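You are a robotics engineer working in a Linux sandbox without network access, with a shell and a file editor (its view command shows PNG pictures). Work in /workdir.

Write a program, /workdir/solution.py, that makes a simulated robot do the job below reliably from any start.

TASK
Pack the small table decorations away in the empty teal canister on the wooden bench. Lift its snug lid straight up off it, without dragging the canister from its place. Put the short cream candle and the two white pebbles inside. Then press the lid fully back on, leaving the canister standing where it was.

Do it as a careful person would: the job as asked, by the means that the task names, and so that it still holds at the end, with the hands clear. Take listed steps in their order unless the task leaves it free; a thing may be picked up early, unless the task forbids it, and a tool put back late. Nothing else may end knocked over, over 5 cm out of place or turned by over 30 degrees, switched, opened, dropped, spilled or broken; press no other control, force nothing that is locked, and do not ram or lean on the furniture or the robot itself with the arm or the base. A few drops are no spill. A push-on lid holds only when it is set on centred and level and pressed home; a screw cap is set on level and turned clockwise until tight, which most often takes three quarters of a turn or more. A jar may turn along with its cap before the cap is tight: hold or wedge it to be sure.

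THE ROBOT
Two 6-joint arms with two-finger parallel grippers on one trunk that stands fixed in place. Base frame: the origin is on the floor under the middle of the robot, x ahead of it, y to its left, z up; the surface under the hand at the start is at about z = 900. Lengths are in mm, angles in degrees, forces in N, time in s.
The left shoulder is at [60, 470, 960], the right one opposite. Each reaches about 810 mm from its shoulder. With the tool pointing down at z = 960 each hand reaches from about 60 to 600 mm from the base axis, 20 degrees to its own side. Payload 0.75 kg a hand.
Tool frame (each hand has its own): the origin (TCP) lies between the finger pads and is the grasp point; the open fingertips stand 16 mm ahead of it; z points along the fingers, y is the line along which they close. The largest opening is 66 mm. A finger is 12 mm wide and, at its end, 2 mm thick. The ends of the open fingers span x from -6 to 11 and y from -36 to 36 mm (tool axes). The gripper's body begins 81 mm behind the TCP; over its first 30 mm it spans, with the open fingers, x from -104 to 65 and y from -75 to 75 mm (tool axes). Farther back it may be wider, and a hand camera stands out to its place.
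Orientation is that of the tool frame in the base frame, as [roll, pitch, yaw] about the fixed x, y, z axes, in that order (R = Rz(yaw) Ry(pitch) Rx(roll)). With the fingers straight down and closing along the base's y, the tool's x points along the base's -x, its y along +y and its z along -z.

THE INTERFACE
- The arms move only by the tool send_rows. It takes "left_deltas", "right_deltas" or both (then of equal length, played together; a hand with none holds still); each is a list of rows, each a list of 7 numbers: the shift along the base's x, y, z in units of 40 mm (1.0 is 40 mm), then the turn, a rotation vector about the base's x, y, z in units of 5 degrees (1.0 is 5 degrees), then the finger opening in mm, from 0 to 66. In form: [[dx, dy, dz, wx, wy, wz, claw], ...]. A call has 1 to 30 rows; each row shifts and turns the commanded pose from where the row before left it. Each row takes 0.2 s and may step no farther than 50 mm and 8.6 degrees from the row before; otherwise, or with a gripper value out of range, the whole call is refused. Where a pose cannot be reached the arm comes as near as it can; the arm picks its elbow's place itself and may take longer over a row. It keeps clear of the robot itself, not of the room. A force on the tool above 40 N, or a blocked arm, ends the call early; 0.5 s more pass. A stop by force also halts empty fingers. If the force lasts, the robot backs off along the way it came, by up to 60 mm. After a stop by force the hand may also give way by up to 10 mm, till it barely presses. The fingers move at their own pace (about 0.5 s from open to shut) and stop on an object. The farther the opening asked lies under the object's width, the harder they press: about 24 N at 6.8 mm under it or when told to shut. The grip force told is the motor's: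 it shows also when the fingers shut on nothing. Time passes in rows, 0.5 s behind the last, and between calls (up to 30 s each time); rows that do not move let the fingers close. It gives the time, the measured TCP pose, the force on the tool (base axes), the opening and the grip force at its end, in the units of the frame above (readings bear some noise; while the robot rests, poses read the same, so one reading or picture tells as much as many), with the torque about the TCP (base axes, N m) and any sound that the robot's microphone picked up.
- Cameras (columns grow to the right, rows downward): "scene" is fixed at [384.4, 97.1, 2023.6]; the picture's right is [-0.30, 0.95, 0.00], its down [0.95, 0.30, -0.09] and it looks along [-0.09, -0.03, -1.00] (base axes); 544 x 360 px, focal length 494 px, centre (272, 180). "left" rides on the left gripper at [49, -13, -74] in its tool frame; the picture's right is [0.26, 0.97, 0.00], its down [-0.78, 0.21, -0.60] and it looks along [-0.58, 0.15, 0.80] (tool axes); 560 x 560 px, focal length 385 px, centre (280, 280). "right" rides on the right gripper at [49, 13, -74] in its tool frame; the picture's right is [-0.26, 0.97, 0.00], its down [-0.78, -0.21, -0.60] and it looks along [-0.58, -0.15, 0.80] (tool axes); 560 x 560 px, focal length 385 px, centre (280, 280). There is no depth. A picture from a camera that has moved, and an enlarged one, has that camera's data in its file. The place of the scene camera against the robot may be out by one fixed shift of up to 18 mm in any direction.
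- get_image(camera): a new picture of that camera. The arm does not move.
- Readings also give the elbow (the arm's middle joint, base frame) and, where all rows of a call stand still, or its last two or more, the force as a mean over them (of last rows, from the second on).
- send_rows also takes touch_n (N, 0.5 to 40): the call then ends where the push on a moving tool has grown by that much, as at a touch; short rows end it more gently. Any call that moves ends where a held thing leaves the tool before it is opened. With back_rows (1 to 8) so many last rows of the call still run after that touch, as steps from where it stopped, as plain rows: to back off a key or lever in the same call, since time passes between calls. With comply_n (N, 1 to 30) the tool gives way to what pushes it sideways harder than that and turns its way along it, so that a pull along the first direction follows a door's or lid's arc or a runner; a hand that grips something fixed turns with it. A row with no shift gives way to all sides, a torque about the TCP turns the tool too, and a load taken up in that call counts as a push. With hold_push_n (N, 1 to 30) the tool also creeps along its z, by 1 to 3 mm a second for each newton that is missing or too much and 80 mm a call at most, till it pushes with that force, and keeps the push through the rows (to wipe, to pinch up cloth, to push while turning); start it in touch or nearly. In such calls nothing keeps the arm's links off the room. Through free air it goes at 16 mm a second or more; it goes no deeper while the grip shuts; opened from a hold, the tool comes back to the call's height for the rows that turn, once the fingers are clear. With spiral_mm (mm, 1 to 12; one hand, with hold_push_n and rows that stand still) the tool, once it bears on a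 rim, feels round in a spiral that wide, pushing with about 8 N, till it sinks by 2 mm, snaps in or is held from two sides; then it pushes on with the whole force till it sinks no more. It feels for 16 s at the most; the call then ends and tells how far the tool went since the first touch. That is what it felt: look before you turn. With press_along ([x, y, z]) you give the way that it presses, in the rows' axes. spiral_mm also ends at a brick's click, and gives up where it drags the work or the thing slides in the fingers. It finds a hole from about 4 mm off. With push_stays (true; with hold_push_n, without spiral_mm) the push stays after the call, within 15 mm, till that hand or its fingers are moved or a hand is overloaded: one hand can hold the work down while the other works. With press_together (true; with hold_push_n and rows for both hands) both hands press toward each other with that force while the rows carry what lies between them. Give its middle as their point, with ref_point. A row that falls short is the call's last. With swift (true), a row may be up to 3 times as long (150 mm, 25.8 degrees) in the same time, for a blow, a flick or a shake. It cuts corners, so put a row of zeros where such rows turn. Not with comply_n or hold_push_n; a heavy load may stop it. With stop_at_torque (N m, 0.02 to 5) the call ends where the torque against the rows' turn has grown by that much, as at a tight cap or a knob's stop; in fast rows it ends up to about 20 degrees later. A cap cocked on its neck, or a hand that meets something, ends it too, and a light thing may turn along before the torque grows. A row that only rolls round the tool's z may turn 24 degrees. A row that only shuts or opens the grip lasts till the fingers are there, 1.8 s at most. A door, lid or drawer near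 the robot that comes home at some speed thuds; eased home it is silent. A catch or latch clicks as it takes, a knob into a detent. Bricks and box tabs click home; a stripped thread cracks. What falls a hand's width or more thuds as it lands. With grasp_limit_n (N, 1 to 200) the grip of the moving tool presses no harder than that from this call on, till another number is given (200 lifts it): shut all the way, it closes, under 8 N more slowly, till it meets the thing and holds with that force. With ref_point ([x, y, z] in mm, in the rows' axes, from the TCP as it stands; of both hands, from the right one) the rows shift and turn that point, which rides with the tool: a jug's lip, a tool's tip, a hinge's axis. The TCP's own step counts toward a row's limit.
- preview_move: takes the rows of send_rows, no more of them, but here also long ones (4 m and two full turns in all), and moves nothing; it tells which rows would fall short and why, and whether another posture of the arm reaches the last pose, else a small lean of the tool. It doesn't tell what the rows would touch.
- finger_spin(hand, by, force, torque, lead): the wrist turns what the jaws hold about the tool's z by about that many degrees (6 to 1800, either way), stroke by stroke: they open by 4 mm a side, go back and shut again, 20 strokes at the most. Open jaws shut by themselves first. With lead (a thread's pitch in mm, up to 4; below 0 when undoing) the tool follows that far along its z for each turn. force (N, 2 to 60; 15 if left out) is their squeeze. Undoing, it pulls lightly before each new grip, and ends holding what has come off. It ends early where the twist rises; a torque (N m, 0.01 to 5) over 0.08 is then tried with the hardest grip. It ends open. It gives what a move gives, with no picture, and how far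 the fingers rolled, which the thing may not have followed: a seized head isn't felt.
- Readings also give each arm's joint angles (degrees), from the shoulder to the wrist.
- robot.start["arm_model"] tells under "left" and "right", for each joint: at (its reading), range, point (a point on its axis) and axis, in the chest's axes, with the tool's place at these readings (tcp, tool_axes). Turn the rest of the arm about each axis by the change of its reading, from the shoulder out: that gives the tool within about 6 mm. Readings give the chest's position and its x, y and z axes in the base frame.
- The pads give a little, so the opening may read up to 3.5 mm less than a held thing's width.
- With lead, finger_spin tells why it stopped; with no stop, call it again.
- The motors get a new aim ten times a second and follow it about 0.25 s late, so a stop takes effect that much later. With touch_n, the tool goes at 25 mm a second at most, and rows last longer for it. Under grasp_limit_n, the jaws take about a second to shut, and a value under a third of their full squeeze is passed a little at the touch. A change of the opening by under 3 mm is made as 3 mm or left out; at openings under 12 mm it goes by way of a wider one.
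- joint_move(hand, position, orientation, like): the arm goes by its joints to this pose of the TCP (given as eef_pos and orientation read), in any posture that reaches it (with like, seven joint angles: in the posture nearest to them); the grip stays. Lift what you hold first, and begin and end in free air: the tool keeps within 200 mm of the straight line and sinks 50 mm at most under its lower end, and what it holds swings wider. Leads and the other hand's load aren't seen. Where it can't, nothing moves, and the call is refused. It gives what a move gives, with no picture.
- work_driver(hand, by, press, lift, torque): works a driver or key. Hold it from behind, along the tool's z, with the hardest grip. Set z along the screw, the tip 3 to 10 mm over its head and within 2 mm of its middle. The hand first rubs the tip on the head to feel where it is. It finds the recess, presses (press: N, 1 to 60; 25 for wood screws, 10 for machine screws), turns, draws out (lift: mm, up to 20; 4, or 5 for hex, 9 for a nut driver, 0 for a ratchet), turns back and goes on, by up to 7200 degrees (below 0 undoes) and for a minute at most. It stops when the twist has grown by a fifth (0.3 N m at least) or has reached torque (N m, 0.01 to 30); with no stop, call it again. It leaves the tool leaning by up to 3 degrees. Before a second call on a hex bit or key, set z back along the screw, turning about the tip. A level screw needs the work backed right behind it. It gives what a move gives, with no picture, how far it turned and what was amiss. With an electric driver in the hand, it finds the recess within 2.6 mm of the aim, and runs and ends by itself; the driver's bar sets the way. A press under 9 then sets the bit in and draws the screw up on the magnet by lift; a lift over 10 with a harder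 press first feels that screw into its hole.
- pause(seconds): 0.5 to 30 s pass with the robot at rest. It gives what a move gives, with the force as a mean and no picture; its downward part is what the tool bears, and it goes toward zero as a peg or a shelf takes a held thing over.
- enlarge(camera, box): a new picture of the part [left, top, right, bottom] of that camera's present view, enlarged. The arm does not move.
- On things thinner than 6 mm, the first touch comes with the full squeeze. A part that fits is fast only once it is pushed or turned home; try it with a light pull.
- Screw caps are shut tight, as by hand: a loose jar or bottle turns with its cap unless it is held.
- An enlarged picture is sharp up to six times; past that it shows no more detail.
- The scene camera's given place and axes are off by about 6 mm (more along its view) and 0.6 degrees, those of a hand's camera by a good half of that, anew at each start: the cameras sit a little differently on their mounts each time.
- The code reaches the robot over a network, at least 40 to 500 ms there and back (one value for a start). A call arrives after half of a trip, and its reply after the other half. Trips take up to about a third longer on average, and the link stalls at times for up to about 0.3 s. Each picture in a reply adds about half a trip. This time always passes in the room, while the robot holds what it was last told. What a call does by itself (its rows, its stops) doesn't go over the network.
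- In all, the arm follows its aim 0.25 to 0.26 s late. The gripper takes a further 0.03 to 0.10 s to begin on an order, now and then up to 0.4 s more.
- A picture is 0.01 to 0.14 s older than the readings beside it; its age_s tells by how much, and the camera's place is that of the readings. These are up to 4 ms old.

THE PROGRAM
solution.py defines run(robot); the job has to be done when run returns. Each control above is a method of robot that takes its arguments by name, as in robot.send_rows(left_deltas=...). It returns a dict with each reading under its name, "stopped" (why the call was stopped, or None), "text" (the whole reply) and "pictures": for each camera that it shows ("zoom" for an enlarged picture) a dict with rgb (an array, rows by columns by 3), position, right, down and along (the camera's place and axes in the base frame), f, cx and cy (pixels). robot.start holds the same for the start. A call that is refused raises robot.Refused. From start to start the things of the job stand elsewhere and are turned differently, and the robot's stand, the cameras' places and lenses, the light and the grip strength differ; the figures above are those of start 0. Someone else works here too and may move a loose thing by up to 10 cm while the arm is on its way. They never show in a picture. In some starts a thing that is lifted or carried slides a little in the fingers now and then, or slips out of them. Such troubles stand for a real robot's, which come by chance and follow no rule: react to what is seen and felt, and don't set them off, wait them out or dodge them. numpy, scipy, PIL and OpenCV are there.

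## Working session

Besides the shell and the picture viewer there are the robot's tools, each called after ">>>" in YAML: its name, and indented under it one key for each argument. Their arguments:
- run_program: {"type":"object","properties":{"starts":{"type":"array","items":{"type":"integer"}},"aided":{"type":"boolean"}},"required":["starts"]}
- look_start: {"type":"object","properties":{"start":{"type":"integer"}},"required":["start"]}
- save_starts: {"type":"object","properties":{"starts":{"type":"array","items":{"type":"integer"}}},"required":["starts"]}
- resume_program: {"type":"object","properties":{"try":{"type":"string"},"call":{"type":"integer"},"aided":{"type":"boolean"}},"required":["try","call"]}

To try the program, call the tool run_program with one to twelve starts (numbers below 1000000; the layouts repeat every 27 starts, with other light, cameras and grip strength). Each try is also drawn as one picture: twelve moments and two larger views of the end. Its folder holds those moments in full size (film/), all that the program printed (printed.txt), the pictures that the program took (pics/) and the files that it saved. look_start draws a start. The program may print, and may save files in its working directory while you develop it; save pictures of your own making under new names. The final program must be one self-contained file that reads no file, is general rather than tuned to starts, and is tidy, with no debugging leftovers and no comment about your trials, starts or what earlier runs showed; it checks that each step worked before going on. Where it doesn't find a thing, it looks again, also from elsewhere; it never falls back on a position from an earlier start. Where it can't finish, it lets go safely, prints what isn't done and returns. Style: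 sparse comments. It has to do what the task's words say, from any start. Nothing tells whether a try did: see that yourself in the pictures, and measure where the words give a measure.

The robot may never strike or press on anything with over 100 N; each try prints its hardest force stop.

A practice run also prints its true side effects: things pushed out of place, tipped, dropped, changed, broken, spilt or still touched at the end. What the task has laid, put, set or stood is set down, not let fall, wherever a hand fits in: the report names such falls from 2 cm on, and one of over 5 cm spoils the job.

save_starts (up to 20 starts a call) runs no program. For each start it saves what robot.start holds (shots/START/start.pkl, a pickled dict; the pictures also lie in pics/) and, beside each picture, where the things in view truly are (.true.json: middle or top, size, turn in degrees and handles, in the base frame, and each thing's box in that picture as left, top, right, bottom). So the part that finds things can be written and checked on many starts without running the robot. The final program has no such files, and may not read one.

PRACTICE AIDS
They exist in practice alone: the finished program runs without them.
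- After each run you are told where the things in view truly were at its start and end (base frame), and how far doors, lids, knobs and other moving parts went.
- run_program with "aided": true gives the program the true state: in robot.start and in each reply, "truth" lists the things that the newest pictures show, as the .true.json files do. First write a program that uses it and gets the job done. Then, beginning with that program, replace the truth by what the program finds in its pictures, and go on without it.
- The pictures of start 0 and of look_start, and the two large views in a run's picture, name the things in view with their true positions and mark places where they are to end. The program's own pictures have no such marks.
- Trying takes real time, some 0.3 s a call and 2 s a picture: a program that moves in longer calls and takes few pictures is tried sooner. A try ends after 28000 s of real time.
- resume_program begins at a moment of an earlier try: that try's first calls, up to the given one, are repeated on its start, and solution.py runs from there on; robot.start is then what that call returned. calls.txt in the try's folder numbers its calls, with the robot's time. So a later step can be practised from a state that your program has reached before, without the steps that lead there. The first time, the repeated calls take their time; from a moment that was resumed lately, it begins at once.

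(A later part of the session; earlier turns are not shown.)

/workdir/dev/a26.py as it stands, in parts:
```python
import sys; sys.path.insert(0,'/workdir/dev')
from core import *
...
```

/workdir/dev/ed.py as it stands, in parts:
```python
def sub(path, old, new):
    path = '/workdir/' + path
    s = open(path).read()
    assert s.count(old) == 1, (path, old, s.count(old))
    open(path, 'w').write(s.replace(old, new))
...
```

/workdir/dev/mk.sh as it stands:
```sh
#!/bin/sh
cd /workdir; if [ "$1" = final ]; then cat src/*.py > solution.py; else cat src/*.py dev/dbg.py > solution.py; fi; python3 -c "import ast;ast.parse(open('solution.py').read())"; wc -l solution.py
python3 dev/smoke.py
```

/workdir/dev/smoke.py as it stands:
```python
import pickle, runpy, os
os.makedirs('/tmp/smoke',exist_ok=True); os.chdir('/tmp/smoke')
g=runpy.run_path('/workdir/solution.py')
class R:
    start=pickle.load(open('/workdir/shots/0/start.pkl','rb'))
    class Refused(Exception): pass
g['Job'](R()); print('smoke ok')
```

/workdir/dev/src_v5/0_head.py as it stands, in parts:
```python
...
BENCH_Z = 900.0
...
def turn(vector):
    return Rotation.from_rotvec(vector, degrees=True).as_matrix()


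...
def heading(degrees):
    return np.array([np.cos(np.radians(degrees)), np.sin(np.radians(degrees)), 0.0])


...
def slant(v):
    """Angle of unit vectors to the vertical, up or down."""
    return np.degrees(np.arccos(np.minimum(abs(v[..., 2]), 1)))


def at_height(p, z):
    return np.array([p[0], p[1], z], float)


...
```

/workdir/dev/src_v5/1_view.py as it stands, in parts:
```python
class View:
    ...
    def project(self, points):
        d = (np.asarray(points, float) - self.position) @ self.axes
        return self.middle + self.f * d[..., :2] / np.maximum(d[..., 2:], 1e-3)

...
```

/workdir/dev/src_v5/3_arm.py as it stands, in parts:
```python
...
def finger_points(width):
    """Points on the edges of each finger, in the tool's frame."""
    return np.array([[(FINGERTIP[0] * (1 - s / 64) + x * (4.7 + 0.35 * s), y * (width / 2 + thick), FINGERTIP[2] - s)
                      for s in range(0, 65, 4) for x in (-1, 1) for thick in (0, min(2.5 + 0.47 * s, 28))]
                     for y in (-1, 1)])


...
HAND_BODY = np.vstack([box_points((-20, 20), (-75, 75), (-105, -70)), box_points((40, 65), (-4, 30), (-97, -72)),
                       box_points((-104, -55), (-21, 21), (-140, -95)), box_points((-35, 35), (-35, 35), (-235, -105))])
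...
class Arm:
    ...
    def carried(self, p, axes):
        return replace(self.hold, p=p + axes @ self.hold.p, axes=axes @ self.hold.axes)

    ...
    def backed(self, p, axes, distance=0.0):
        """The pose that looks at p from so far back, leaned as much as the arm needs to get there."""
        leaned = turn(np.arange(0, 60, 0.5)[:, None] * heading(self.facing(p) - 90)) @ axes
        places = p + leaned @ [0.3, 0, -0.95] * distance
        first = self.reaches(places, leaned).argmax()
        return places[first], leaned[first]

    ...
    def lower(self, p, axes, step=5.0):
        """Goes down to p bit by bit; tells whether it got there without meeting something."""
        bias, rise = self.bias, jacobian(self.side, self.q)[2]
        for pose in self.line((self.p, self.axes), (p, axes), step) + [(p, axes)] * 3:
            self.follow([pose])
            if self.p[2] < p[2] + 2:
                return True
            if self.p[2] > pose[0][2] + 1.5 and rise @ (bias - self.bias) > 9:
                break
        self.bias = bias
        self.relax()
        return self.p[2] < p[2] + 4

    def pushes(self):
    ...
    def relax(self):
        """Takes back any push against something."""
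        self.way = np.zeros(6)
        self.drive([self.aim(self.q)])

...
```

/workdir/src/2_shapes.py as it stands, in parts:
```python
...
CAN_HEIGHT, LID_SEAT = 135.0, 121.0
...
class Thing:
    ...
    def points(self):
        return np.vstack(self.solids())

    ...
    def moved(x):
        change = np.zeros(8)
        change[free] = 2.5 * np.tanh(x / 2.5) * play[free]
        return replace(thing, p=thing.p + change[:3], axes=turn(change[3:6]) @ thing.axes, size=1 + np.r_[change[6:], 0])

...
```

```bash
cd /workdir && cat src/2_shapes* src/4_scene* src/5_plan*
```

```text
def revolved(profile, sides):
    return np.array([r * heading(a) + h * UP for r, h in profile for a in np.arange(sides) * 360 / sides])


def cool(rgb):
    return rgb @ [-1.0, 0.5, 0.5]


def warm(rgb):
    return -cool(rgb)


def pale(rgb):
    return rgb @ [-1.3, 1.0, 1.0] - 3 * np.maximum(rgb @ [-1.0, 1.0, 0.0], 0)


CAN_HEIGHT, LID_SEAT = 135.0, 121.0
CAN = revolved([(53.2, 0), (53.6, CAN_HEIGHT)], 48)

# Each kind as convex solids, with the tone that is higher on the solid than round it.
SHAPES = {
    "canister": [(CAN, cool)],
    "lid": [(revolved([(56, 0), (56, 15.5), (54, 18.5), (35, 23), (7, 26)], 48), cool),
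            (revolved([(6, 33), (11, 37.5), (11, 40.5), (7.5, 44)], 24), warm)],
    "candle": [(revolved([(22, -30), (22, 29), (20.5, 30)], 32), pale)],
    "pebble": [(revolved([heading(a)[:2] for a in range(-80, 81, 20)], 20) * [19, 13.5, 10.5], pale)],
}


@dataclass(eq=False)
class Thing:
    """A thing's pose. p is the middle of a decoration, the canister's foot or the lid's lower edge.

    A lid is either seated, and then one body with the canister, or loose; rim is the canister if it lies askew on it.
    """

    kind: str
    p: np.ndarray
    axes: np.ndarray = field(default_factory=lambda: np.eye(3))
    size: np.ndarray = field(default_factory=lambda: np.ones(3))
    seated: bool = False
    rim: "Thing" = None
    match: float = 0.0

    def shapes(self):
        return [(CAN - UP * LID_SEAT, cool)] * self.seated + SHAPES[self.kind]

    def solids(self):
        return [self.p + (points * self.size) @ self.axes.T for points, _ in self.shapes()]

    def points(self):
        return np.vstack(self.solids())

    def lying(self):
        return slant(self.axes[:, 2]) > 55

    def grip_point(self):
        """The place that the fingertips pass by GRIP_DEPTH."""
        height = 34.5 if self.kind == "lid" else 20 if self.kind == "candle" and not self.lying() else 0
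        return self.p + self.axes[:, 2] * height

    def become(self, other):
        vars(self).update(vars(other))


def silhouette(view, points):
    """Corners of a convex solid's outline, the lengths of its sides and their outward normals."""
    uv = view.project(points)
    corners = uv[cv2.convexHull(uv.astype(np.float32), returnPoints=False)[:, 0]]
    sides = np.roll(corners, -1, 0) - corners
    lengths = np.linalg.norm(sides, axis=1) + 1e-9
    return corners, lengths, sides[:, ::-1] * [1, -1] / lengths[:, None]


def beyond(view, points, uv):
    corners, _, outward = silhouette(view, points)
    return (uv @ outward.T - (corners * outward).sum(1)).max(1)


def outlines(view, thing):
    """For each solid: pixels along its outline, save where another of its tone hides it, their normals, its tone."""
    solids, tones = thing.solids(), [tone for _, tone in thing.shapes()]
    others = list(zip(solids, tones)) + ([(thing.rim.points(), cool)] if thing.rim else [])
    for solid, tone in zip(solids, tones):
        corners, lengths, outward = silhouette(view, solid)
        count = 30 if tone is warm else int(np.clip(lengths.sum() / 5, 100, 300))
        way = np.linspace(0, lengths.sum(), count, endpoint=False)
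        side = np.searchsorted(np.cumsum(lengths), way)
        uv = corners[side] + (way - (np.cumsum(lengths) - lengths)[side])[:, None] * outward[side, ::-1] * [-1, 1]
        shown = np.all([beyond(view, other, uv) > -0.01 for other, its in others if its is tone], axis=0)
        yield uv, outward[side], tone, shown


def edges_near(view, uv, outward, tone, shown, reach):
    """The strongest fall in tone within reach (pixels) of each visible point of an outline, and its height."""
    blur = max(1.0, reach / 8)
    offsets = np.arange(-reach - 3 * blur, reach + 3 * blur, 0.5)
    lines = uv[:, None] + offsets[:, None] * outward[:, None]
    clear = cv2.erode(sample(view.clear, lines), np.ones((1, int(12 * blur) | 1)))
    fall = -gaussian_filter1d(tone(sample(view.rgb, lines)), 2 * blur, order=1) * 5 * blur * clear
    best = (fall * np.maximum(1 - 0.5 * (offsets / reach) ** 2, 0)).argmax(1)
    near = abs(np.arange(len(offsets)) - best[:, None]) <= 3 * blur
    height = (fall * near).max(1)
    peak = (np.maximum(fall - 0.6 * height[:, None], 0) + 1e-9) * near
    shown = shown & (clear[:, len(offsets) // 2] > 0)
    return (uv + (peak @ offsets / peak.sum(1))[:, None] * outward)[shown], height[shown]


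def fit(view, thing, reach, rise=0.0, tilt=0.0):
    """The thing, moved so that its outline lies on the picture's edges; match is the share of it that does.

    reach and rise (mm) and tilt (degrees) tell how far its place, height and axis may be off.
    """
    pebble = thing.kind == "pebble"
    if thing.rim:
        reach, rise, tilt = min(reach, 12), 4, 8
    play = np.array([reach, reach, rise, tilt, tilt, 90 * (pebble or thing.lying()), 0.04 * pebble, 0.07 * pebble])
    free = play > 0

    def moved(x):
        change = np.zeros(8)
        change[free] = 2.5 * np.tanh(x / 2.5) * play[free]
        return replace(thing, p=thing.p + change[:3], axes=turn(change[3:6]) @ thing.axes, size=1 + np.r_[change[6:], 0])

    def misses(x):
        return np.concatenate([beyond(view, solid, uv) for solid, (uv, _) in zip(moved(x).solids(), edges)])

    def residuals(x):
        miss = misses(x) * 6 / span
        return np.r_[np.sign(miss) * np.sqrt(np.log1p(miss ** 2)) * np.minimum(falls / usual, 1), 0.7 * x]

    scale = view.f / norm(thing.solids()[-1].mean(0) - view.position)
    slack = max(0.9, 1.1 * scale)
    x = np.zeros(free.sum())
    for span in np.geomspace(max(reach * scale, 3 * slack), 2.5 * slack, 4):
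        edges = [edges_near(view, *outline, span) for outline in outlines(view, moved(x))]
        falls = np.concatenate([fall for _, fall in edges])
        if np.sum(falls > 15) < 15:
            return replace(thing, match=0.0)
        usual = max(np.percentile(falls, 70), 15)
        x = least_squares(residuals, x, max_nfev=15).x
    on_edge = (abs(misses(x)) < slack) & (falls > max(15, 0.2 * usual))
    match = on_edge.sum() / max(len(falls), 30 if thing.kind == "canister" else 50)
    knob = on_edge[len(falls) - len(edges[-1][1]):]
    if thing.kind == "lid" and len(knob) > 15:
        match = min(match, 0.3 + knob.mean())
    return replace(moved(x), match=match)


def best_of(*things):
    return max(things, key=lambda thing: thing.match)


def blobs(view, tone, height, smallest, largest):
    """Places over the bench where something of that tone and of a radius between these stands out."""
    x, y = np.mgrid[220:670:3, -600:600:3]
    points = np.stack([x, y, np.full(x.shape, BENCH_Z + height)], -1)
    uv = view.project(points)
    level = np.where(sample(view.clear, uv), tone(sample(view.rgb, uv)), -80).astype(np.float32)
    level = cv2.morphologyEx(level, cv2.MORPH_CLOSE, disc(smallest // 6))
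    small, large = (cv2.morphologyEx(level, cv2.MORPH_OPEN, disc(r // 3)) for r in (smallest, largest))
    blob = cv2.GaussianBlur(small - large, (0, 0), smallest / 3)
    peaks = (blob == cv2.dilate(blob, disc(2 * smallest // 3))) & (blob > 15)
    return points[peaks][np.argsort(-blob[peaks])[:6]]


def teal_on_top(view, thing):
    uv = view.project(thing.p + revolved([(30, 23), (45, 20)], 16))
    return np.percentile(cool(sample(view.rgb, uv[None])), 75) > 25


def spot(view, kind, rise=0.0, rim=None):
    """Things of a kind that may be in a picture, the likeliest first."""
    if kind == "canister":
        guesses = [Thing(kind, at_height(p, BENCH_Z)) for p in blobs(view, cool, 100, 33, 90)]
    elif kind == "lid":
        guesses = [Thing(kind, at_height(p, BENCH_Z + base), seated=base > 0)
                   for base, height in ((LID_SEAT, 100), (0, 12)) for p in blobs(view, cool, height, 33, 90)]
        guesses += [Thing(kind, rim.p + UP * (LID_SEAT + 10) + off * heading(a), turn(15 * heading(a + 90)), rim=rim)
                    for off in (8, 28) for a in range(0, 360, 45) if rim]
    elif kind == "candle":
        poses = [(30, np.eye(3))] + [(22, about("ZY", [yaw, 90])) for yaw in (0, 60, 120)]
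        guesses = [Thing(kind, p, axes) for height, axes in poses for p in blobs(view, pale, height, 15, 36)]
    else:
        guesses = [Thing(kind, p) for p in blobs(view, pale, 10.5, 8, 36)]
    reach = 30 if kind in ("canister", "lid") else 14
    found = sorted((fit(view, guess, reach, rise) for guess in guesses), key=lambda thing: -thing.match)
    found = [thing for thing in found if thing.match > 0.45 and (kind != "lid" or teal_on_top(view, thing))]
    return [a for k, a in enumerate(found) if all(apart(a.p, b.p) > 20 for b in found[:k])]


class Overhead:
    """The scene camera."""

    def __init__(self, robot):
        self.robot, self.shift = robot, np.zeros(3)
        self.whole = View(robot.start["pictures"]["scene"])

    def placed(self, picture):
        return View(picture, picture["position"] + self.shift)

    def look(self):
        self.whole = self.placed(self.robot.get_image(camera="scene")["pictures"]["scene"])
        return self.whole

    def enlarged(self, middle, times):
        size = np.array(self.whole.rgb.shape[1::-1])
        box = np.round(size / times)
        corner = np.clip(np.round(middle - box / 2), 0, size - box)
        reply = self.robot.enlarge(camera="scene", box=[int(v) for v in np.r_[corner, corner + box]])
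        return self.placed(reply["pictures"]["zoom"])

    def close_up(self, thing):
        uv = self.whole.project(thing.points())
        times = self.whole.rgb.shape[0] / (np.ptp(uv, axis=0).max() + 30)
        return self.enlarged((uv.min(0) + uv.max(0)) / 2, np.clip(times, 1, 6))

    def set_height(self):
        """Corrects the camera's height by how large the lid looks on the shut canister."""
        for lid in spot(self.look(), "lid", rise=6)[:1]:
            lid = fit(self.close_up(lid), lid, 8, rise=25)
            off = BENCH_Z + LID_SEAT - lid.p[2]
            if lid.match > 0.5 and abs(off) < 45:
                self.shift[2] = off
                self.whole = self.placed(self.whole.picture)

    def tiles(self, times=2.7):
        """Enlarged pictures that show all of the bench that the hands work on."""
        points = np.array(list(product(range(270, 640, 20), range(-480, 460, 20), [BENCH_Z])))
        uv = self.whole.project(points[self.whole.sees(points)])
        size = np.array(self.whole.rgb.shape[1::-1])
        box = size / times
        middles = np.array(list(product(*np.linspace(box / 2, size - box / 2, 21).T)))
        shown = np.all(abs(np.clip(uv, 6, size - 7) - middles[:, None]) < box / 2 - 4, axis=-1)
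        views = []
        while shown.sum(1).max() > 0.01 * len(uv):
            best = shown.sum(1).argmax()
            views.append(self.enlarged(middles[best], times))
            shown &= ~shown[best]
        return views


CLUTTER_HEIGHT, CANISTER_BERTH = 45.0, 6.0


@dataclass
class Choice:
    cost: float
    p: np.ndarray
    axes: np.ndarray


def cheapest(costs, places, axes, surcharge, batch=16):
    """The pose of least cost; the surcharge on poses is worked out only as long as they can still win."""
    best, order = Choice(np.inf, places[0], axes[0]), np.argsort(costs)
    for some in np.split(order, range(batch, len(order), batch)):
        if costs[some[0]] >= best.cost:
            break
        for cost, k in zip(costs[some] + surcharge(places[some], axes[some]), some):
            if cost < best.cost:
                best = Choice(cost, places[k], axes[k])
    return best


def grid(*values):
    return np.array(list(product(*values)), float).T


def shortfall(gap, wanted):
    return np.maximum(wanted - gap, 0) ** 2


def alike(axes, like):
    return like is not None and np.linalg.norm(rotvec(axes @ like.T), axis=-1) < 4


def gap_to(points, thing, hollow=False):
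    """The least distance from each set of points to an upright cylinder round the thing, or to its wall."""
    own = thing.points()
    side = apart(points, thing.p) - apart(own, thing.p).max()
    if hollow:
        side = abs(side + 1) - 1
    over = points[..., 2] - own[:, 2].max()
    return np.where((side > 0) & (over > 0), np.hypot(side, over), np.maximum(side, over)).min(-1)


def clear_strip(view, things):
    """The x of the bench's front edge and of the clutter at its back, either side of the things."""
    view = view.moved(view.position)
    for thing in things:
        view.hide(thing.points())
    x, y = np.mgrid[200:700:2, -300:300:4]
    uv = view.project(np.stack([x, y, np.full(x.shape, BENCH_Z)], -1))
    seen = cv2.erode(sample(view.clear, uv), disc(2)) > 0
    red, green, _ = np.moveaxis(np.log(cv2.medianBlur(sample(view.rgb, uv), 5) + 5.0), -1, 0)
    middle = np.median([thing.p[0] for thing in things])
    light, hue = (level - np.median(level[seen & (abs(x - middle) < 30)]) for level in (red, green - red))
    wood = seen & (light > -0.22) & (hue > -0.08) & (hue < 0.1)
    rows = x[median_filter(wood.sum(1) / (seen.sum(1) + 5), 15) < 0.6, 0]
    return rows[rows < middle].max(initial=200), rows[rows > middle].min(initial=700) - 20


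class Planner:
    """Chooses grasps, places and ways that keep the hands clear of the things and of the clutter."""

    def __init__(self, view, things, arms):
        self.overhead, self.things, self.arms = view, things, arms
        self.front, self.back = clear_strip(view, things)

    def gap(self, points, ignored=None):
        """The least distance from each set of points to the things that no hand holds."""
        skipped = [ignored] + [arm.load for arm in self.arms]
        return np.min([gap_to(points, thing) - CANISTER_BERTH * (thing.kind == "canister")
                       for thing in self.things if thing not in skipped], axis=0)

    def clutter_gap(self, points):
        return np.maximum(self.back - points[..., 0], points[..., 2] - BENCH_Z - CLUTTER_HEIGHT).min(-1)

    def crowding(self, arm, p, axes, width, ignored=None):
        """The cost of what is near the hand in these poses and on its way to them."""
        points = arm.body(p, axes, width)
        points = np.concatenate([points - back * axes[:, None, :, 2] for back in (0, 25, 50)], 1)
        gap = self.gap(points, ignored)
        return np.where(gap < 3, np.inf, shortfall(gap, 16) / 15 + np.maximum(5 - self.clutter_gap(points), 0) / 5)

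    def grasp(self, arm, thing, lean, least=-15.0, like=None):
        """The best way to take a thing, with the hand leaning by about lean and turned much as in like."""
        swings, leans = grid(range(-90, 91, 10), np.arange(least, 47.5, 5))
        axes = tool_axes(arm.facing(thing.p) + swings, leans)
        p = thing.grip_point() - axes @ (FINGERTIP - UP * GRIP_DEPTH)
        spans = np.ptp(thing.solids()[-1] @ axes[..., 1].T, axis=0)
        costs = (leans - lean) ** 2 / 100 + (swings / 70) ** 2 + (spans - spans.min()) / 2.5
        same = alike(axes, like)
        costs -= 0.7 * same
        costs[~arm.reaches(p + UP * (28 if thing.kind == "lid" else 5), axes, 3 * same) | (spans > OPEN - 10)] = np.inf
        return cheapest(costs, p, axes, lambda p, axes: self.crowding(arm, p, axes, min(spans.min() + 26, OPEN), thing))

    def vantage(self, arm, p, axes, distance):
        """A pose that looks at p from so far back, raised till the hand is well clear."""
        for rise in range(0, 150, 10):
            pose = arm.backed(p + UP * rise, axes, distance)
            if self.gap(arm.body(*pose, max(arm.width, arm.grip))) > 12:
                break
        return pose

    def place(self, arm, near, worth):
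        """Where and how to set the load down, within sight from above. worth gives the cost of leaving it so."""
        x, y, swings = grid(range(-200, 201, 20), range(-200, 201, 20), range(-60, 61, 20))
        sites = at_height(near, BENCH_Z) + np.c_[x, y, 0 * x]
        level = arm.carried(np.zeros(3), arm.levelled(0))
        radius = apart(level.points(), level.p).max()
        axes = turn((arm.facing(sites) + swings)[:, None] * UP) @ arm.levelled(0)
        p = arm.standing(sites, axes)
        room = np.minimum(sites[:, 0] - self.front, self.back - sites[:, 0]) - radius
        canister = next(thing for thing in self.things if thing.kind == "canister")
        hidden = ~self.overhead.sees(sites, 35)
        hidden |= beyond(self.overhead, canister.points(), self.overhead.project(sites)) < radius / 2
        costs = (swings / 70) ** 2 + shortfall(room, 60) / 600 + np.hypot(x, y) / 200 + 8 * hidden
        costs[(room < 12) | (self.gap(sites[:, None]) < radius + 22) | ~arm.reaches(p + UP * 10, axes)] = np.inf

        def surcharge(p, axes):
            crowding = self.crowding(arm, p, axes, min(arm.width + 18, OPEN))
            return [cost + worth(arm.carried(*pose)) if cost < np.inf else cost for cost, *pose in zip(crowding, p, axes)]

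        return cheapest(costs, p, axes, surcharge)

    def way_in(self, arm, canister, candle, like):
        """The deepest pose in which the fingers can let go: the candle to one side, a pebble away from it."""
        facing = arm.facing(canister.p)
        swings, leans, depths, shifts = grid(range(-90, 91, 15), range(0, 37, 4), range(24, 66, 2), range(-3, 16, 3))
        axes = tool_axes(facing + swings, leans)
        mouth = canister.p + UP * CAN_HEIGHT + np.cross(axes[..., 1], UP) * shifts[:, None]
        p = mouth + axes[..., 2] * (depths - FINGERTIP[2])[:, None]
        middles = p + axes @ arm.hold.p
        costs = (middles[:, 2] - BENCH_Z) / 8 + (swings / 90) ** 2 - 1.0 * alike(axes, like)
        if arm.load.kind == "candle":
            costs += slant(axes @ arm.hold.axes @ arm.plumb) ** 2 / 25 - abs((middles - canister.p) @ heading(facing + 90)) / 5
        elif candle:
            costs += shortfall(apart(middles, candle.p), 44) / 80
        costs[~arm.reaches(p, axes)] = np.inf

        def touching(p, axes):
            gap = gap_to(arm.body(p, axes, arm.width + 7), canister, hollow=True)
            return np.where(gap > 2, shortfall(gap, 5.5) / 6, np.inf)

        return cheapest(costs, p, axes, touching, 200)

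    def route(self, arm, p, axes):
        """The lowest way to a pose that keeps clear."""
        def gaps(poses):
            points = arm.body(*map(np.array, zip(*poses)), max(arm.width, arm.grip))
            return np.minimum(self.gap(points), self.clutter_gap(points))

        start, end = (arm.p, arm.axes), arm.backed(p, axes)
        at_ends, ways = gaps([start, end]), []
        enough = 12 if arm.load and arm.load.kind == "lid" else 28
        for lift in (None, 0, 25, 50, 75, 100, 130, 160):
            over = [] if lift is None else [(at_height(q, max(arm.p[2], p[2]) + lift), a) for q, a in (start, end)]
            stops = [start, *over, end]
            path = [arm.backed(*pose) for a, b in zip(stops, stops[1:]) for pose in arm.line(a, b)]
            from_ends = np.array([[norm(q - start[0]), norm(q - end[0])] for q, _ in path])
            gap = gaps(path)
            lack = (np.minimum((at_ends + 0.5 * from_ends).min(1) - 2, enough) - gap).max()
            if lack <= 0:
                return path
            if gap.min() > min(at_ends.min() - 3, 8):
                ways.append((lack + len(path) / 10, path))
        if not ways:
            raise Setback("there is no clear way for the hand")
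        return min(ways, key=lambda way: way[0])[1]
```

```bash
cd /workdir && cat src/6_job*; cat dev/ed.py
```

```text
SURE = {"canister": 0.5, "lid": 0.6, "candle": 0.6, "pebble": 0.8}
# How far each hand should lean to take each kind; the left one has farther to reach afterwards.
LEAN = {"right": {"candle": 27.0, "pebble": 10.0}, "left": {"candle": 30.0, "pebble": 25.0}}
LEAST_LEAN = {"right": -15.0, "left": 10.0}
# Costs of a plan beyond which the other hand is asked.
AWKWARD_GRASP, AWKWARD_ENTRY = 4.0, 14.5
SETBACKS = 16


class Job:
    def __init__(self, robot):
        self.scene = Overhead(robot)
        self.left, self.right = self.arms = Arm(robot, "left"), Arm(robot, "right")
        self.plan = self.canister = self.lid = self.candle_inside = None
        self.items, self.wanted, self.doubtful = [], ["candle", "pebble", "pebble"], []
        self.sealed = False

    def do(self):
        for arm in self.arms:
            self.park(arm)
        self.scene.set_height()
        bench = Bench(self.scene.tiles())
        for arm in self.arms:
            arm.bench = bench
            arm.look()
        setbacks, remembered = 0, []
        while not self.sealed:
            try:
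                self.let_go()
                self.survey(remembered)
                if self.lid.seated and self.lid_fast() and not self.wanted:
                    self.sealed = True
                elif self.lid.seated or self.lid.rim:
                    self.uncover()
                elif self.wanted:
                    self.pack()
                else:
                    self.cover()
                remembered = self.plan.things
            except Setback as setback:
                setbacks, remembered = setbacks + 1, []
                if setbacks > SETBACKS:
                    raise
                print(f"Trying again: {setback}.")

    def lid_fast(self):
        """The lid pops as it comes loose and snaps as it takes hold."""
        return self.right.heard.rfind("snap") >= self.right.heard.rfind("pop")

    def report(self):
        lines = [f"Not done: a {kind} is not in the canister." for kind in self.wanted]
        lines += [f"Not sure: a {kind} slipped away over the canister and was not seen again." for kind in self.doubtful]
        lines += [] if self.sealed else ["Not done: the lid is not pressed back on."]
        return "\n".join(lines) or "The decorations are packed and the lid is on."

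    # Finding things

    def views(self):
        """Pictures of the bench: from above first, then from the hands."""
        yield self.scene.whole
        yield self.scene.look()
        for arm in self.arms:
            arm.grip = OPEN
            for toward, distance in ((65, 460), (45, 500), (22, 400), (-10, 300)):
                p = at_height(SHOULDER[arm.side] + distance * heading(arm.inward * toward), 1140)
                arm.move(*arm.backed(p, tool_axes(arm.inward * toward)))
                yield arm.look()
            self.park(arm)

    def find(self, kind, count, others, remembered):
        """Up to count things of a kind, away from the others. Remembered ones make up for any hidden from above."""
        found = []

        def wanted(thing):
            foot = at_height(thing.p, BENCH_Z)[None]
            return len(found) < count and all(gap_to(foot, other) > 0 for other in others + found)

        for view in self.views() if count else ():
            for thing in filter(wanted, spot(view, kind, rim=None if self.lid_fast() else self.canister)):
                if view is self.scene.whole and thing.match < 0.9:
                    thing = best_of(thing, fit(self.scene.close_up(thing), thing, 8))
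                if thing.match > SURE[kind] + 0.15 * thing.lying():
                    found.append(thing)
            for thing in filter(wanted, [thing for thing in remembered if thing.kind == kind]):
                found.append(thing)
            if len(found) == count:
                break
        for arm in self.arms:
            self.park(arm)
        return found

    def survey(self, remembered):
        self.scene.look()
        things = self.find("lid", 1, [], remembered)
        if not things:
            raise Setback("the lid is not to be seen")
        if things[0].seated or things[0].rim:
            things.append(things[0].rim or Thing("canister", at_height(things[0].p, BENCH_Z)))
        else:
            things += self.find("canister", 1, things, remembered)
        if len(things) < 2:
            raise Setback("the canister is not to be seen")
        for kind in ("candle", "pebble"):
            things += self.find(kind, self.wanted.count(kind), things, remembered)
        self.lid, self.canister, *items = things
        # What slipped away over the open canister and is nowhere on the bench has fallen in.
        for item in self.items:
            gone = self.wanted.count(item.kind) > sum(seen.kind == item.kind for seen in items)
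            if gone and apart(item.p, self.canister.p) < 75 and item.p[2] > BENCH_Z + 70:
                self.note_packed(item)
                self.doubtful.append(item.kind)
        self.items = items
        self.plan = self.plan or Planner(self.scene.whole, things, self.arms)
        self.plan.things = things

    def note_packed(self, item):
        self.wanted.remove(item.kind)
        if item.kind == "candle":
            self.candle_inside = item

    def sight(self, view, thing):
        """Measures a thing anew; gives how far it was from where it was thought to be."""
        rise = 2.5 * (thing.kind != "pebble")
        seen = fit(view, thing, 12, rise)
        if seen.match < 0.8:
            known = [other for other in self.plan.things if other is not thing and other.kind == thing.kind]
            for other in spot(view, thing.kind, rise, thing.rim):
                near = apart(other.p, thing.p) < 130 and all(apart(other.p, k.p) > 20 for k in known)
                if near and other.match > seen.match + 0.1:
                    seen = other
        if seen.match < 0.5:
            raise Setback(f"the {thing.kind} is not where it was")
        shift = apart(seen.p, thing.p)
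        thing.become(seen)
        return shift

    def look(self, arm):
        """Takes a picture with the hand's camera and measures how any load sits in the fingers."""
        view = arm.look()
        if arm.load and arm.load.kind != "pebble":
            seen = best_of(fit(view, arm.load, 3, 2, 2), fit(view, arm.load, 8, 6, 8))
            if seen.match > 0.6:
                arm.note_hold(seen)
        if arm.load:
            view.hide(arm.load.points())
        return view

    # Moving things

    def travel(self, arm, p, axes):
        while self.plan.gap(arm.body(arm.p, arm.axes, arm.width)) < 1 and arm.p[2] < BENCH_Z + 220:
            arm.move(*arm.backed(arm.p + UP * 20, arm.axes), step=7)
        arm.follow(self.plan.route(arm, p, axes))

    def park(self, arm):
        p = arm.calibration.shoulder + PARKED
        if norm(arm.p - p) > 60 and self.plan:
            self.travel(arm, p, tool_axes(0))
        elif norm(arm.p - p) > 60:
            arm.move(p, tool_axes(0))

    def let_go(self):
        """Sets down what is still held and takes both hands away."""
        for arm in self.arms:
            if arm.load:
                view = self.scene.look()
                view.hide(arm.load.points())
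                with suppress(Setback):
                    self.sight(view, self.canister)
                self.put_down(arm, self.plan.place(arm, arm.load.p, lambda thing: apart(thing.p, arm.load.p) / 50))
            self.park(arm)

    def pick(self, arm, thing, lean, least=-15.0):
        arm.grip, axes, shift = OPEN, None, np.inf
        for distance in (120, 55, 55, 55, 55):
            grasp = self.plan.grasp(arm, thing, lean, least, axes)
            if grasp.cost == np.inf:
                raise Setback(f"the {arm.side} hand cannot get at the {thing.kind}")
            if shift < 5:
                break
            axes = grasp.axes
            self.travel(arm, *self.plan.vantage(arm, grasp.p, axes, distance))
            shift = max(self.sight(self.look(arm), thing), distance - 55)
        else:
            raise Setback(f"the {thing.kind} does not stay in place")
        p, axes = grasp.p, grasp.axes
        span = np.ptp(thing.solids()[-1] @ axes[:, 1])
        arm.grip = min(span + 22, OPEN)
        self.travel(arm, p - 32 * axes[:, 2], axes)
        if arm.lower(p, axes):
            arm.set_grip(0)
        if not 0.6 * span < arm.width < span + 8:
            arm.set_grip(span + 22)
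            arm.move(arm.p - 45 * axes[:, 2], axes)
            raise Setback(f"the fingers missed the {thing.kind}")
        off = (thing.p - arm.p) @ arm.axes[:, 1]
        arm.load, arm.plumb = thing, UP if thing.kind == "lid" else thing.axes.T @ UP
        arm.note_hold(replace(thing, p=thing.p - off * arm.axes[:, 1], seated=False, rim=None))
        held = arm.p
        for height in (15, 26, 36) if thing.kind == "lid" else (25,):
            arm.move(*arm.backed(held + UP * height, axes), step=4)
        if thing.kind == "candle":
            depth = arm.hold.p[2]
            self.look(arm)
            if arm.hold.p[2] > depth + 6:
                raise Setback("the candle has slid down in the fingers")

    def put_down(self, arm, place):
        if place.cost == np.inf:
            raise Setback(f"there is no room for the {arm.load.kind}")
        self.travel(arm, place.p + UP * 24, place.axes)
        site = place.p + place.axes @ arm.hold.p
        self.look(arm)
        axes = arm.levelled(tool_bearing(place.axes))
        arm.lower(arm.standing(site, axes) - UP, axes, step=4)
        arm.relax()
        thing = arm.load
        arm.release(arm.width + 18)
        thing.p = thing.p + UP * (BENCH_Z - thing.points()[:, 2].min())
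        arm.move(*arm.backed(arm.p - 45 * axes[:, 2], axes), step=10)

    # The steps of the job

    def uncover(self):
        arm = self.right
        self.pick(arm, self.lid, 0.0, 0.0)
        if self.lid_fast():
            arm.lower(arm.p + self.canister.p + UP * LID_SEAT - self.lid.p, arm.axes, step=4)
            arm.release(OPEN)
            raise Setback("the lid did not come off")
        aside = self.canister.p + [0, -190, 0]
        self.put_down(arm, self.plan.place(arm, aside, lambda lid: apart(lid.p, aside) / 40))

    def pack(self):
        """Packs one item. Where the left hand cannot reach into the canister, it leaves the item for the right one."""
        if not self.items:
            raise Setback(f"a {self.wanted[0]} is not to be seen")

        def leans(arm, thing):
            return LEAN[arm.side][thing.kind], LEAST_LEAN[arm.side]

        def cost(arm, thing):
            return self.plan.grasp(arm, thing, *leans(arm, thing)).cost + AWKWARD_GRASP * (arm is self.left)

        first = [item for item in self.items if item.kind == self.items[0].kind]
        arm, item = min(product(self.arms, first), key=lambda choice: cost(*choice))
        self.pick(arm, item, *leans(arm, item))
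        if arm is self.left:
            relay = self.plan.place(arm, self.canister.p * [1, 0, 1], lambda left: cost(self.right, left))
            if self.put_in(arm, AWKWARD_ENTRY + relay.cost):
                return
            self.put_down(arm, relay)
            self.park(arm)
            self.pick(self.right, item, *leans(self.right, item))
        if not self.put_in(self.right, np.inf):
            raise Setback("the hand cannot get into the canister")

    def put_in(self, arm, limit):
        """Puts the load into the canister, unless the way in costs too much; tells whether it did."""
        item, canister, axes, shift = arm.load, self.canister, None, np.inf
        for back, aside in ((0, 0), (15, 0), (60, 55), (60, -55), (120, 0), (0, 0), (0, 0)):
            way = self.plan.way_in(arm, canister, self.candle_inside, axes)
            if way.cost >= limit:
                return False
            under = min((arm.hold.points() @ way.axes[2]).min(), -20)
            entry = arm.backed(at_height(canister.p - way.axes @ arm.hold.p, BENCH_Z + CAN_HEIGHT + 16 - under), way.axes)
            if shift < 6:
                break
            axes = way.axes
            offset = about("z", tool_bearing(axes)) @ [-back, aside, 0]
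            self.travel(arm, *self.plan.vantage(arm, entry[0] + offset, axes, 0))
            with suppress(Setback):
                shift = self.sight(self.look(arm), canister)
        else:
            raise Setback("the canister is not where it was")
        self.travel(arm, *entry)
        halfway = arm.backed(way.p + UP * 25, way.axes)
        arm.move(*halfway, step=6)
        if not arm.lower(way.p, way.axes, step=5) and item.p[2] > BENCH_Z + CAN_HEIGHT - 12:
            raise Setback(f"the {item.kind} does not go into the canister")
        held = arm.width
        for _ in range(3):
            arm.release(held + 7)
            arm.set_grip(held - 12)
            if arm.width < held - 8:
                break
            # It lies on the others, still between the fingers.
            arm.set_grip(held + 7)
            arm.move(*arm.backed(arm.p + UP * 10, way.axes), step=5)
        self.note_packed(item)
        self.items.remove(item)
        self.plan.things.remove(item)
        arm.move(*halfway, step=8)
        arm.move(*entry, step=10)
        return True

    def cover(self):
        arm, canister = self.right, self.canister
        press = self.plan.grasp(arm, Thing("lid", canister.p + UP * (LID_SEAT + 5)), 0.0, 0.0)
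        if press.cost == np.inf:
            raise Setback("the canister is out of reach")
        lean = float(slant(press.axes[:, 2]))
        for distance in (60, 30):
            self.travel(arm, *arm.backed(press.p, press.axes, distance))
            self.sight(self.look(arm), canister)
        self.pick(arm, self.lid, lean, lean)
        seat = canister.p + UP * LID_SEAT
        toward = tool_bearing(press.axes)
        self.travel(arm, seat + UP * 36 - arm.levelled(toward) @ arm.hold.p, arm.levelled(toward))
        for nudge in ((0, 0), (0, 0), (3, 0), (-3, 0), (0, 3), (0, -3)):
            self.look(arm)
            axes = arm.levelled(toward)
            p = seat + axes @ ([*nudge, 0] - arm.hold.p)
            arm.move(p + UP * 28, axes, step=5)
            if arm.lower(p + UP * 5, axes, step=3):
                break
            arm.move(p + UP * 30, axes, step=5)
        else:
            raise Setback("the lid does not go over the rim")
        # The fingers open under the push and end it on the lid's top, so that they cannot pull the lid loose again.
        with suppress(Setback):
            for force in arm.pushes():
                if self.lid_fast() and arm.load:
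                    arm.release(arm.width + 16)
                elif self.lid_fast() and force >= 6:
                    break
        arm.relax()
        if arm.load and not self.lid_fast():
            arm.move(*arm.backed(arm.p + UP * 45, axes), step=4)
            raise Setback("the lid did not snap on")
        arm.release(OPEN)
        arm.move(*arm.backed(arm.p, axes, 50), step=8)
        self.lid.seated = True
        self.sight(self.look(arm), self.lid)


def run(robot):
    job = Job(robot)
    for stage in (job.do, job.let_go):
        try:
            stage()
        except (Setback, robot.Refused) as trouble:
            print(f"Stopped: {trouble}.")
    print(job.report())
def sub(path, old, new):
    path = '/workdir/' + path
    s = open(path).read()
    assert s.count(old) == 1, (path, old, s.count(old))
    open(path, 'w').write(s.replace(old, new))
V,S,A,C,P,J,D='src/1_view.py','src/2_shapes.py','src/3_arm.py','src/4_scene.py','src/5_plan.py','src/6_job.py','dev/dbg.py'
```

```bash
cd /workdir && cp -r src dev/src_v6 && python3 - <<'E'
import sys
sys.path.insert(0,'/workdir/dev')
from ed import *
sub(A,'''        self.bias = bias
        self.relax()
        return self.p[2] < p[2] + 4
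''','''        if self.p[2] < p[2] + 4:
            return True
        self.bias = bias
        self.relax()
        return False
''')
E
awk 'length>120{print FILENAME":"FNR": "length": "$0}' src/*.py
```

```text
src/2_shapes.py:125: 121:         return replace(thing, p=thing.p + change[:3], axes=turn(change[3:6]) @ thing.axes, size=1 + np.r_[change[6:], 0])
src/3_arm.py:39: 121:     return np.array([0, -0.32 * out, -0.5, 0, 0, 0]) + way * np.array([0.14, 0.25 + 0.175 * out, 0.45, 0.08, 0.24, 0.12])
src/3_arm.py:82: 123:         found = cv2.findContours(dark[3 * top:3 * bottom, 3 * left:3 * right], cv2.RETR_EXTERNAL, cv2.CHAIN_APPROX_NONE)[0]
src/3_arm.py:208: 124:         best = least_squares(lambda x: (view.moved(x, self.camera_axes).project(corners) - seen).ravel(), self.camera_place)
src/3_arm.py:228: 127:         own = np.vstack([HAND_BODY * [1, self.inward, 1], *finger_points(width)] + ([self.hold.points()] if self.load else []))
src/5_plan.py:123: 122:             return [cost + worth(arm.carried(*pose)) if cost < np.inf else cost for cost, *pose in zip(crowding, p, axes)]
src/5_plan.py:137: 127:             costs += slant(axes @ arm.hold.axes @ arm.plumb) ** 2 / 25 - abs((middles - canister.p) @ heading(facing + 90)) / 5
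src/6_job.py:54: 121:         lines += [f"Not sure: a {kind} slipped away over the canister and was not seen again." for kind in self.doubtful]
src/6_job.py:268: 122:             entry = arm.backed(at_height(canister.p - way.axes @ arm.hold.p, BENCH_Z + CAN_HEIGHT + 16 - under), way.axes)
```

```bash
cd /workdir && python3 - <<'E'
import sys
sys.path.insert(0,'/workdir/dev')
from ed import *
sub(S,'''        return replace(thing, p=thing.p + change[:3], axes=turn(change[3:6]) @ thing.axes, size=1 + np.r_[change[6:], 0])
''','''        size = 1 + np.r_[change[6:], 0]
        return replace(thing, p=thing.p + change[:3], axes=turn(change[3:6]) @ thing.axes, size=size)
''')
sub(A,'''    return np.array([0, -0.32 * out, -0.5, 0, 0, 0]) + way * np.array([0.14, 0.25 + 0.175 * out, 0.45, 0.08, 0.24, 0.12])
''','''    sag = np.array([0, -0.32 * out, -0.5, 0, 0, 0])
    friction = np.array([0.14, 0.25 + 0.175 * out, 0.45, 0.08, 0.24, 0.12])
    return sag + way * friction
''')
sub(A,'''        found = cv2.findContours(dark[3 * top:3 * bottom, 3 * left:3 * right], cv2.RETR_EXTERNAL, cv2.CHAIN_APPROX_NONE)[0]
''','''        window = dark[3 * top:3 * bottom, 3 * left:3 * right]
        found = cv2.findContours(window, cv2.RETR_EXTERNAL, cv2.CHAIN_APPROX_NONE)[0]
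''')
sub(A,'''        best = least_squares(lambda x: (view.moved(x, self.camera_axes).project(corners) - seen).ravel(), self.camera_place)
''','''        best = least_squares(lambda x: (view.moved(x, self.camera_axes).project(corners) - seen).ravel(),
                             self.camera_place)
''')
sub(A,'''        own = np.vstack([HAND_BODY * [1, self.inward, 1], *finger_points(width)] + ([self.hold.points()] if self.load else []))
''','''        load = [self.hold.points()] if self.load else []
        own = np.vstack([HAND_BODY * [1, self.inward, 1], *finger_points(width), *load])
''')
sub(P,'''            return [cost + worth(arm.carried(*pose)) if cost < np.inf else cost for cost, *pose in zip(crowding, p, axes)]
''','''            return [cost + worth(arm.carried(*pose)) if cost < np.inf else cost
                    for cost, *pose in zip(crowding, p, axes)]
''')
sub(P,'''            costs += slant(axes @ arm.hold.axes @ arm.plumb) ** 2 / 25 - abs((middles - canister.p) @ heading(facing + 90)) / 5
''','''            costs += slant(axes @ arm.hold.axes @ arm.plumb) ** 2 / 25
            costs -= abs((middles - canister.p) @ heading(facing + 90)) / 5
''')
sub(J,'''        lines += [f"Not sure: a {kind} slipped away over the canister and was not seen again." for kind in self.doubtful]
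''','''        lines += [f"Not sure: a {kind} slipped over the canister and was not seen again." for kind in self.doubtful]
''')
sub(J,'''            entry = arm.backed(at_height(canister.p - way.axes @ arm.hold.p, BENCH_Z + CAN_HEIGHT + 16 - under), way.axes)
''','''            over_mouth = at_height(canister.p - way.axes @ arm.hold.p, BENCH_Z + CAN_HEIGHT + 16 - under)
            entry = arm.backed(over_mouth, way.axes)
''')
E
awk 'length>120{print FILENAME":"FNR": "length": "$0}' src/*.py; dev/mk.sh; cat dev/rep.sh; cat dev/dbg.py
```

```text
1364 solution.py
smoke ok
#!/bin/sh
# brief report of runs
for d in "$@"; do echo "== $d"; grep -E "Trying|Stopped|Not done|END|>>|NOREG|way_in|pick|place" $d/log.txt | grep -v "^ *!!" | awk '/way_in/{w=$0;next} {if(w)print w;w="";print}' | cut -c1-130; done


# ---------------- development tracing (not in the final program)
import time as _t, os as _os
np.set_printoptions(precision=1, suppress=True, linewidth=200)
_T = {'t': 0, 'n': 0}
import builtins as _b
def print(*a):
    with open('log.txt', 'a') as f: _b.print(*a, file=f)
    if str(a[0]).startswith(('Trying', 'Stopped', 'Not ', 'The deco', 'END')): _b.print('%.0f' % _T['t'], *a)
def _wrap(cls, name, show):
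    f = getattr(cls, name)
    def g(self, *a, **k):
        try:
            r = f(self, *a, **k)
        except Setback as e:
            print('   !!', name, e); raise
        s = show(self, r, *a, **k)
        if s: print('%6.1f' % _T['t'], name, s)
        return r
    setattr(cls, name, g)
def _th(t): return '%s%s %s m%.2f' % (t.kind, '~' if t.lying() else '/%.0f' % slant(t.axes[:, 2]) if t.rim else '', t.p, t.match) + (' yaw%.0f sz%s' % (bearing(t.axes[:, 0]) % 180, (t.size * [38, 27, 21])[:2]) if t.kind == 'pebble' else '')
def _ch(arm, c): return 'c%.1f p%s swing%.0f lean%.0f' % (c.cost, c.p, tool_bearing(c.axes) - arm.facing(c.p), slant(c.axes[:, 2]) * np.sign(c.axes[2, 0] * -1 + 1e-9))
_rd = Arm.read
def _read(self, reply):
    _T['t'] = reply['time']; _T['reply'] = reply
    _rd(self, reply)
    h = [l for l in reply['text'].splitlines() if l.startswith('heard')]
    if h or reply['stopped']: print('%6.1f' % _T['t'], '   >>', h, reply['stopped'] or '', 'p', self.p, 'w', self.width)
    open('trace.txt', 'a').write('%6.1f %s p%s F%s w%.1f lean%.1f way%s bias%s %s\n' % (_T['t'], self.side[0], self.p, np.array(reply[self.side + '_force']), self.width, slant(self.axes[:, 2]), self.way.astype(int), self.bias, h or ''))
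    if 'pushes' in _T: _T['pushes'].append('%.1f' % self.p[2])
Arm.read = _read
_lw = Arm.lower
def _lower(self, p, axes, **k):
    _T['pushes'] = []
    try: r = _lw(self, p, axes, **k)
    finally: print('%6.1f' % _T['t'], '   lower to', p, 'off', self.p - p, ' '.join(_T.pop('pushes')))
    return r
Arm.lower = _lower
_pr = Arm.pushes
def _pushes(self):
    p = self.p
    for f in _pr(self):
        print('%6.1f' % _T['t'], '   push %.0f moved' % f, self.p - p, 'lid z', self.load.p[2] if self.load else '')
        yield f
Arm.pushes = _pushes
_fo = Arm.follow
def _follow(self, path):
    b = self.bias; _fo(self, path)
    import pickle
    pickle.dump(dict(side=self.side, n=len(path), goal=inverse(self.side, *self.calibration.as_read(*path[-1])), q=self.q, way=self.way, bias=b, err=self.p - path[-1][0], load=self.load and self.load.kind, t=_T['t']), open('moves.pkl', 'ab'))
Arm.follow = _follow
def _draw(view, t, name):
    im = view.rgb.copy(); im[view.clear == 0] = im[view.clear == 0] // 2 + np.array([0, 0, 70], np.uint8)
    for s in t.solids():
        cv2.polylines(im, [np.round(np.clip(silhouette(view, s)[0], -3000, 3000) * 16).astype(np.int32)], True, (255, 0, 255), 1, cv2.LINE_AA, 4)
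    _T['n'] += 1
    cv2.putText(im, '%s %.2f t%.0f' % (t.kind, t.match, _T['t']), (5, 30), 0, 0.6, (255, 0, 0), 2)
    cv2.imwrite('fit%03d_%s.jpg' % (_T['n'], name), im[..., ::-1])
    import pickle
    pickle.dump((view.picture['f'], view.picture['cx'], view.picture['cy'], cv2.imencode('.png', view.rgb)[1], view.position, view.axes, np.packbits(view.clear), t.kind, t.p, t.axes, t.size), open('fit%03d.pkl' % _T['n'], 'wb'))
_lk = Arm.look
def _look(self):
    p, n = self.p.copy(), self.calibration.sightings
    v = _lk(self); _T['view'] = v; _T['side'] = self.side
    _T['look'] = 'reg%s' % (self.p - p) if self.calibration.sightings > n else 'NOREG'
    return v
Arm.look = _look
_sg = Job.sight
def _sight(self, view, thing):
    p = thing.p.copy()
    try: return _sg(self, view, thing)
    finally:
        _draw(view, thing, thing.kind); print('%6.1f' % _T['t'], '  sight#%d' % _T['n'], _T['side'], _th(thing), 'd', thing.p - p, _T['look'])
Job.sight = _sight
_sl = Job.look
def _sight_load(self, arm):
    t = arm.load; h = arm.hold
    v = _sl(self, arm)
    if t and t.kind != 'pebble':
        _draw(_T['view'], t, 'held'); print('%6.1f' % _T['t'], '  held#%d' % _T['n'], _th(t), 'dhold', arm.hold.p - h.p, 'tilt', rotvec(arm.hold.axes @ h.axes.T), 'SAME' if arm.hold is h else '', _T['look'])
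    return v
Job.look = _sight_load
_wrap(Job, 'survey', lambda s, r, *a: ' | '.join(_th(t) for t in s.plan.things))
_wrap(Job, 'pick', lambda s, r, arm, thing, *a: '%s %s w%.1f %s' % (arm.side, thing.kind, arm.width, _ch(arm, Choice(0, arm.p, arm.axes))))
_wrap(Planner, 'place', lambda s, r, arm, *a: _ch(arm, r))
_wrap(Planner, 'way_in', lambda s, r, arm, can, c, like: _ch(arm, r) + ' item%s' % (arm.carried(r.p, r.axes).p - can.p))
_wrap(Overhead, 'set_height', lambda s, r: str(s.shift))
_wrap(Arm, 'set_grip', lambda s, r, w: '%.0f -> %.1f z%.1f' % (w, s.width, s.p[2]))
_run = run
def run(robot):
    t0 = _t.process_time()
    _run(robot)
    print('END t', _T['t'], 'cpu %.0f' % (_t.process_time() - t0))
```

>>> run_program:
  starts: [7,2,12,17]

```text
start 7: the program ran to its end; ended at 354 s after 229 calls; force stops 0; side effects: none; picture: runs/036_start7/film.png
truly, at the start (base frame, mm): canister middle [396.0, -60.0, 967.0], turned -116.0 degrees; candle middle [473.0, 378.0, 934.0], turned -32.0 degrees; pebble middle [512.0, 313.0, 910.0], turned -133.0 degrees; pebble middle [453.0, 155.0, 911.0], turned 66.0 degrees; ramekin middle [640.0, -450.0, 923.0], turned -90.0 degrees; sponge middle [640.0, -580.0, 916.0]; lid middle [396.0, -60.0, 1043.0], turned -116.0 degrees
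truly, at the end (base frame, mm): canister middle [397.0, -61.0, 967.0], turned -117.0 degrees; pebble middle [377.0, -82.0, 915.0], turned -11.0 degrees; ramekin middle [640.0, -450.0, 923.0], turned -90.0 degrees; lid middle [397.0, -61.0, 1042.0], turned -106.0 degrees; sponge middle [640.0, -580.0, 916.0]
354 The decorations are packed and the lid is on.
354 END t 354.0 cpu 50

start 2: the program ran to its end; ended at 394 s after 258 calls; force stops 0; side effects: none; picture: runs/036_start2/film.png
truly, at the start (base frame, mm): canister middle [402.0, -160.0, 967.0], turned -42.0 degrees; candle middle [450.0, 230.0, 934.0], turned 174.0 degrees; pebble middle [492.0, 68.0, 910.0], turned 159.0 degrees; pebble middle [282.0, 169.0, 911.0], turned 126.0 degrees; lid middle [402.0, -160.0, 1043.0], turned -42.0 degrees; ramekin middle [590.0, -550.0, 923.0], turned -90.0 degrees; dip dish middle [580.0, 570.0, 915.0], turned -90.0 degrees; fifth drink can ring pull middle [595.0, 702.0, 1014.0], turned to -0.0 degrees (shut 0.0, open 100.0); drink can middle [590.0, 700.0, 958.0], turned -70.0 degrees; sponge middle [590.0, -680.0, 916.0]; dinner plate middle [650.0, 370.0, 912.0], turned -90.0 degrees
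truly, at the end (base frame, mm): canister middle [401.0, -160.0, 967.0], turned -42.0 degrees; candle middle [390.0, -139.0, 938.0], turned -137.0 degrees; pebble middle [366.0, -163.0, 921.0], turned -55.0 degrees; lid middle [401.0, -161.0, 1042.0], turned -31.0 degrees; ramekin middle [590.0, -550.0, 923.0], turned -90.0 degrees; dip dish middle [580.0, 570.0, 915.0], turned -90.0 degrees; drink can middle [590.0, 700.0, 958.0], turned -70.0 degrees; sponge middle [590.0, -680.0, 916.0]; dinner plate middle [650.0, 370.0, 912.0], turned -90.0 degrees
truly, parts that move: fifth drink can ring pull turns from 0 (shut) to 100 (open) degrees: -0 at the start, -0 to -0 on the way, -0 at the end
394 The decorations are packed and the lid is on.
394 END t 393.7 cpu 54

start 12: the program ran to its end; ended at 413 s after 249 calls; force stops 0; side effects: none; picture: runs/036_start12/film.png
truly, at the start (base frame, mm): canister middle [299.0, -142.0, 967.0], turned 6.0 degrees; candle middle [378.0, 123.0, 934.0], turned -109.0 degrees; pebble middle [470.0, 69.0, 910.0], turned -119.0 degrees; pebble middle [356.0, 192.0, 911.0], turned -176.0 degrees; lid middle [299.0, -142.0, 1043.0], turned 6.0 degrees; fifth drink can ring pull middle [595.0, 652.0, 1014.0], turned to -0.0 degrees (shut 0.0, open 100.0); dip dish middle [580.0, 520.0, 915.0], turned -90.0 degrees; drink can middle [590.0, 650.0, 958.0], turned -70.0 degrees; ramekin middle [590.0, -600.0, 923.0], turned -90.0 degrees
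truly, at the end (base frame, mm): canister middle [299.0, -143.0, 967.0], turned 6.0 degrees; pebble middle [276.0, -126.0, 916.0], turned 96.0 degrees; lid middle [299.0, -143.0, 1043.0], turned 6.0 degrees; dip dish middle [580.0, 520.0, 915.0], turned -90.0 degrees; fifth drink can ring pull middle [595.0, 652.0, 1014.0], turned to -0.0 degrees (shut 0.0, open 100.0); drink can middle [590.0, 650.0, 958.0], turned -70.0 degrees; ramekin middle [590.0, -600.0, 923.0], turned -90.0 degrees; dinner plate middle [650.0, 320.0, 912.0], turned -90.0 degrees
truly, parts that move: fifth drink can ring pull turns from 0 (shut) to 100 (open) degrees: -0 at the start, -0 to -0 on the way, -0 at the end
81 Trying again: the candle slipped out of the fingers.
413 The decorations are packed and the lid is on.
413 END t 413.0 cpu 53

start 17: the program ran to its end; ended at 275 s after 180 calls; force stops 0; side effects: none; picture: runs/036_start17/film.png
truly, at the start (base frame, mm): canister middle [320.0, -31.0, 967.0], turned 50.0 degrees; candle middle [362.0, 286.0, 934.0], turned -149.0 degrees; pebble middle [492.0, -22.0, 910.0], turned 63.0 degrees; pebble middle [327.0, 215.0, 911.0], turned -71.0 degrees; ramekin middle [590.0, -500.0, 923.0], turned -90.0 degrees; dip dish middle [580.0, 620.0, 915.0], turned -90.0 degrees; sponge middle [590.0, -630.0, 916.0]; dinner plate middle [650.0, 420.0, 912.0], turned -90.0 degrees
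truly, at the end (base frame, mm): canister middle [320.0, -30.0, 967.0], turned 50.0 degrees; candle middle [306.0, -19.0, 926.0], turned 170.0 degrees; pebble middle [344.0, -22.0, 918.0], turned -42.0 degrees; ramekin middle [590.0, -500.0, 923.0], turned -90.0 degrees; dip dish middle [580.0, 620.0, 915.0], turned -90.0 degrees; sponge middle [590.0, -630.0, 916.0]; dinner plate middle [650.0, 420.0, 912.0], turned -90.0 degrees
truly, parts that move: fifth drink can ring pull turns from 0 (shut) to 100 (open) degrees: -0 at the start, -0 to -0 on the way, -0 at the end
274 The decorations are packed and the lid is on.
274 END t 274.3 cpu 45
```

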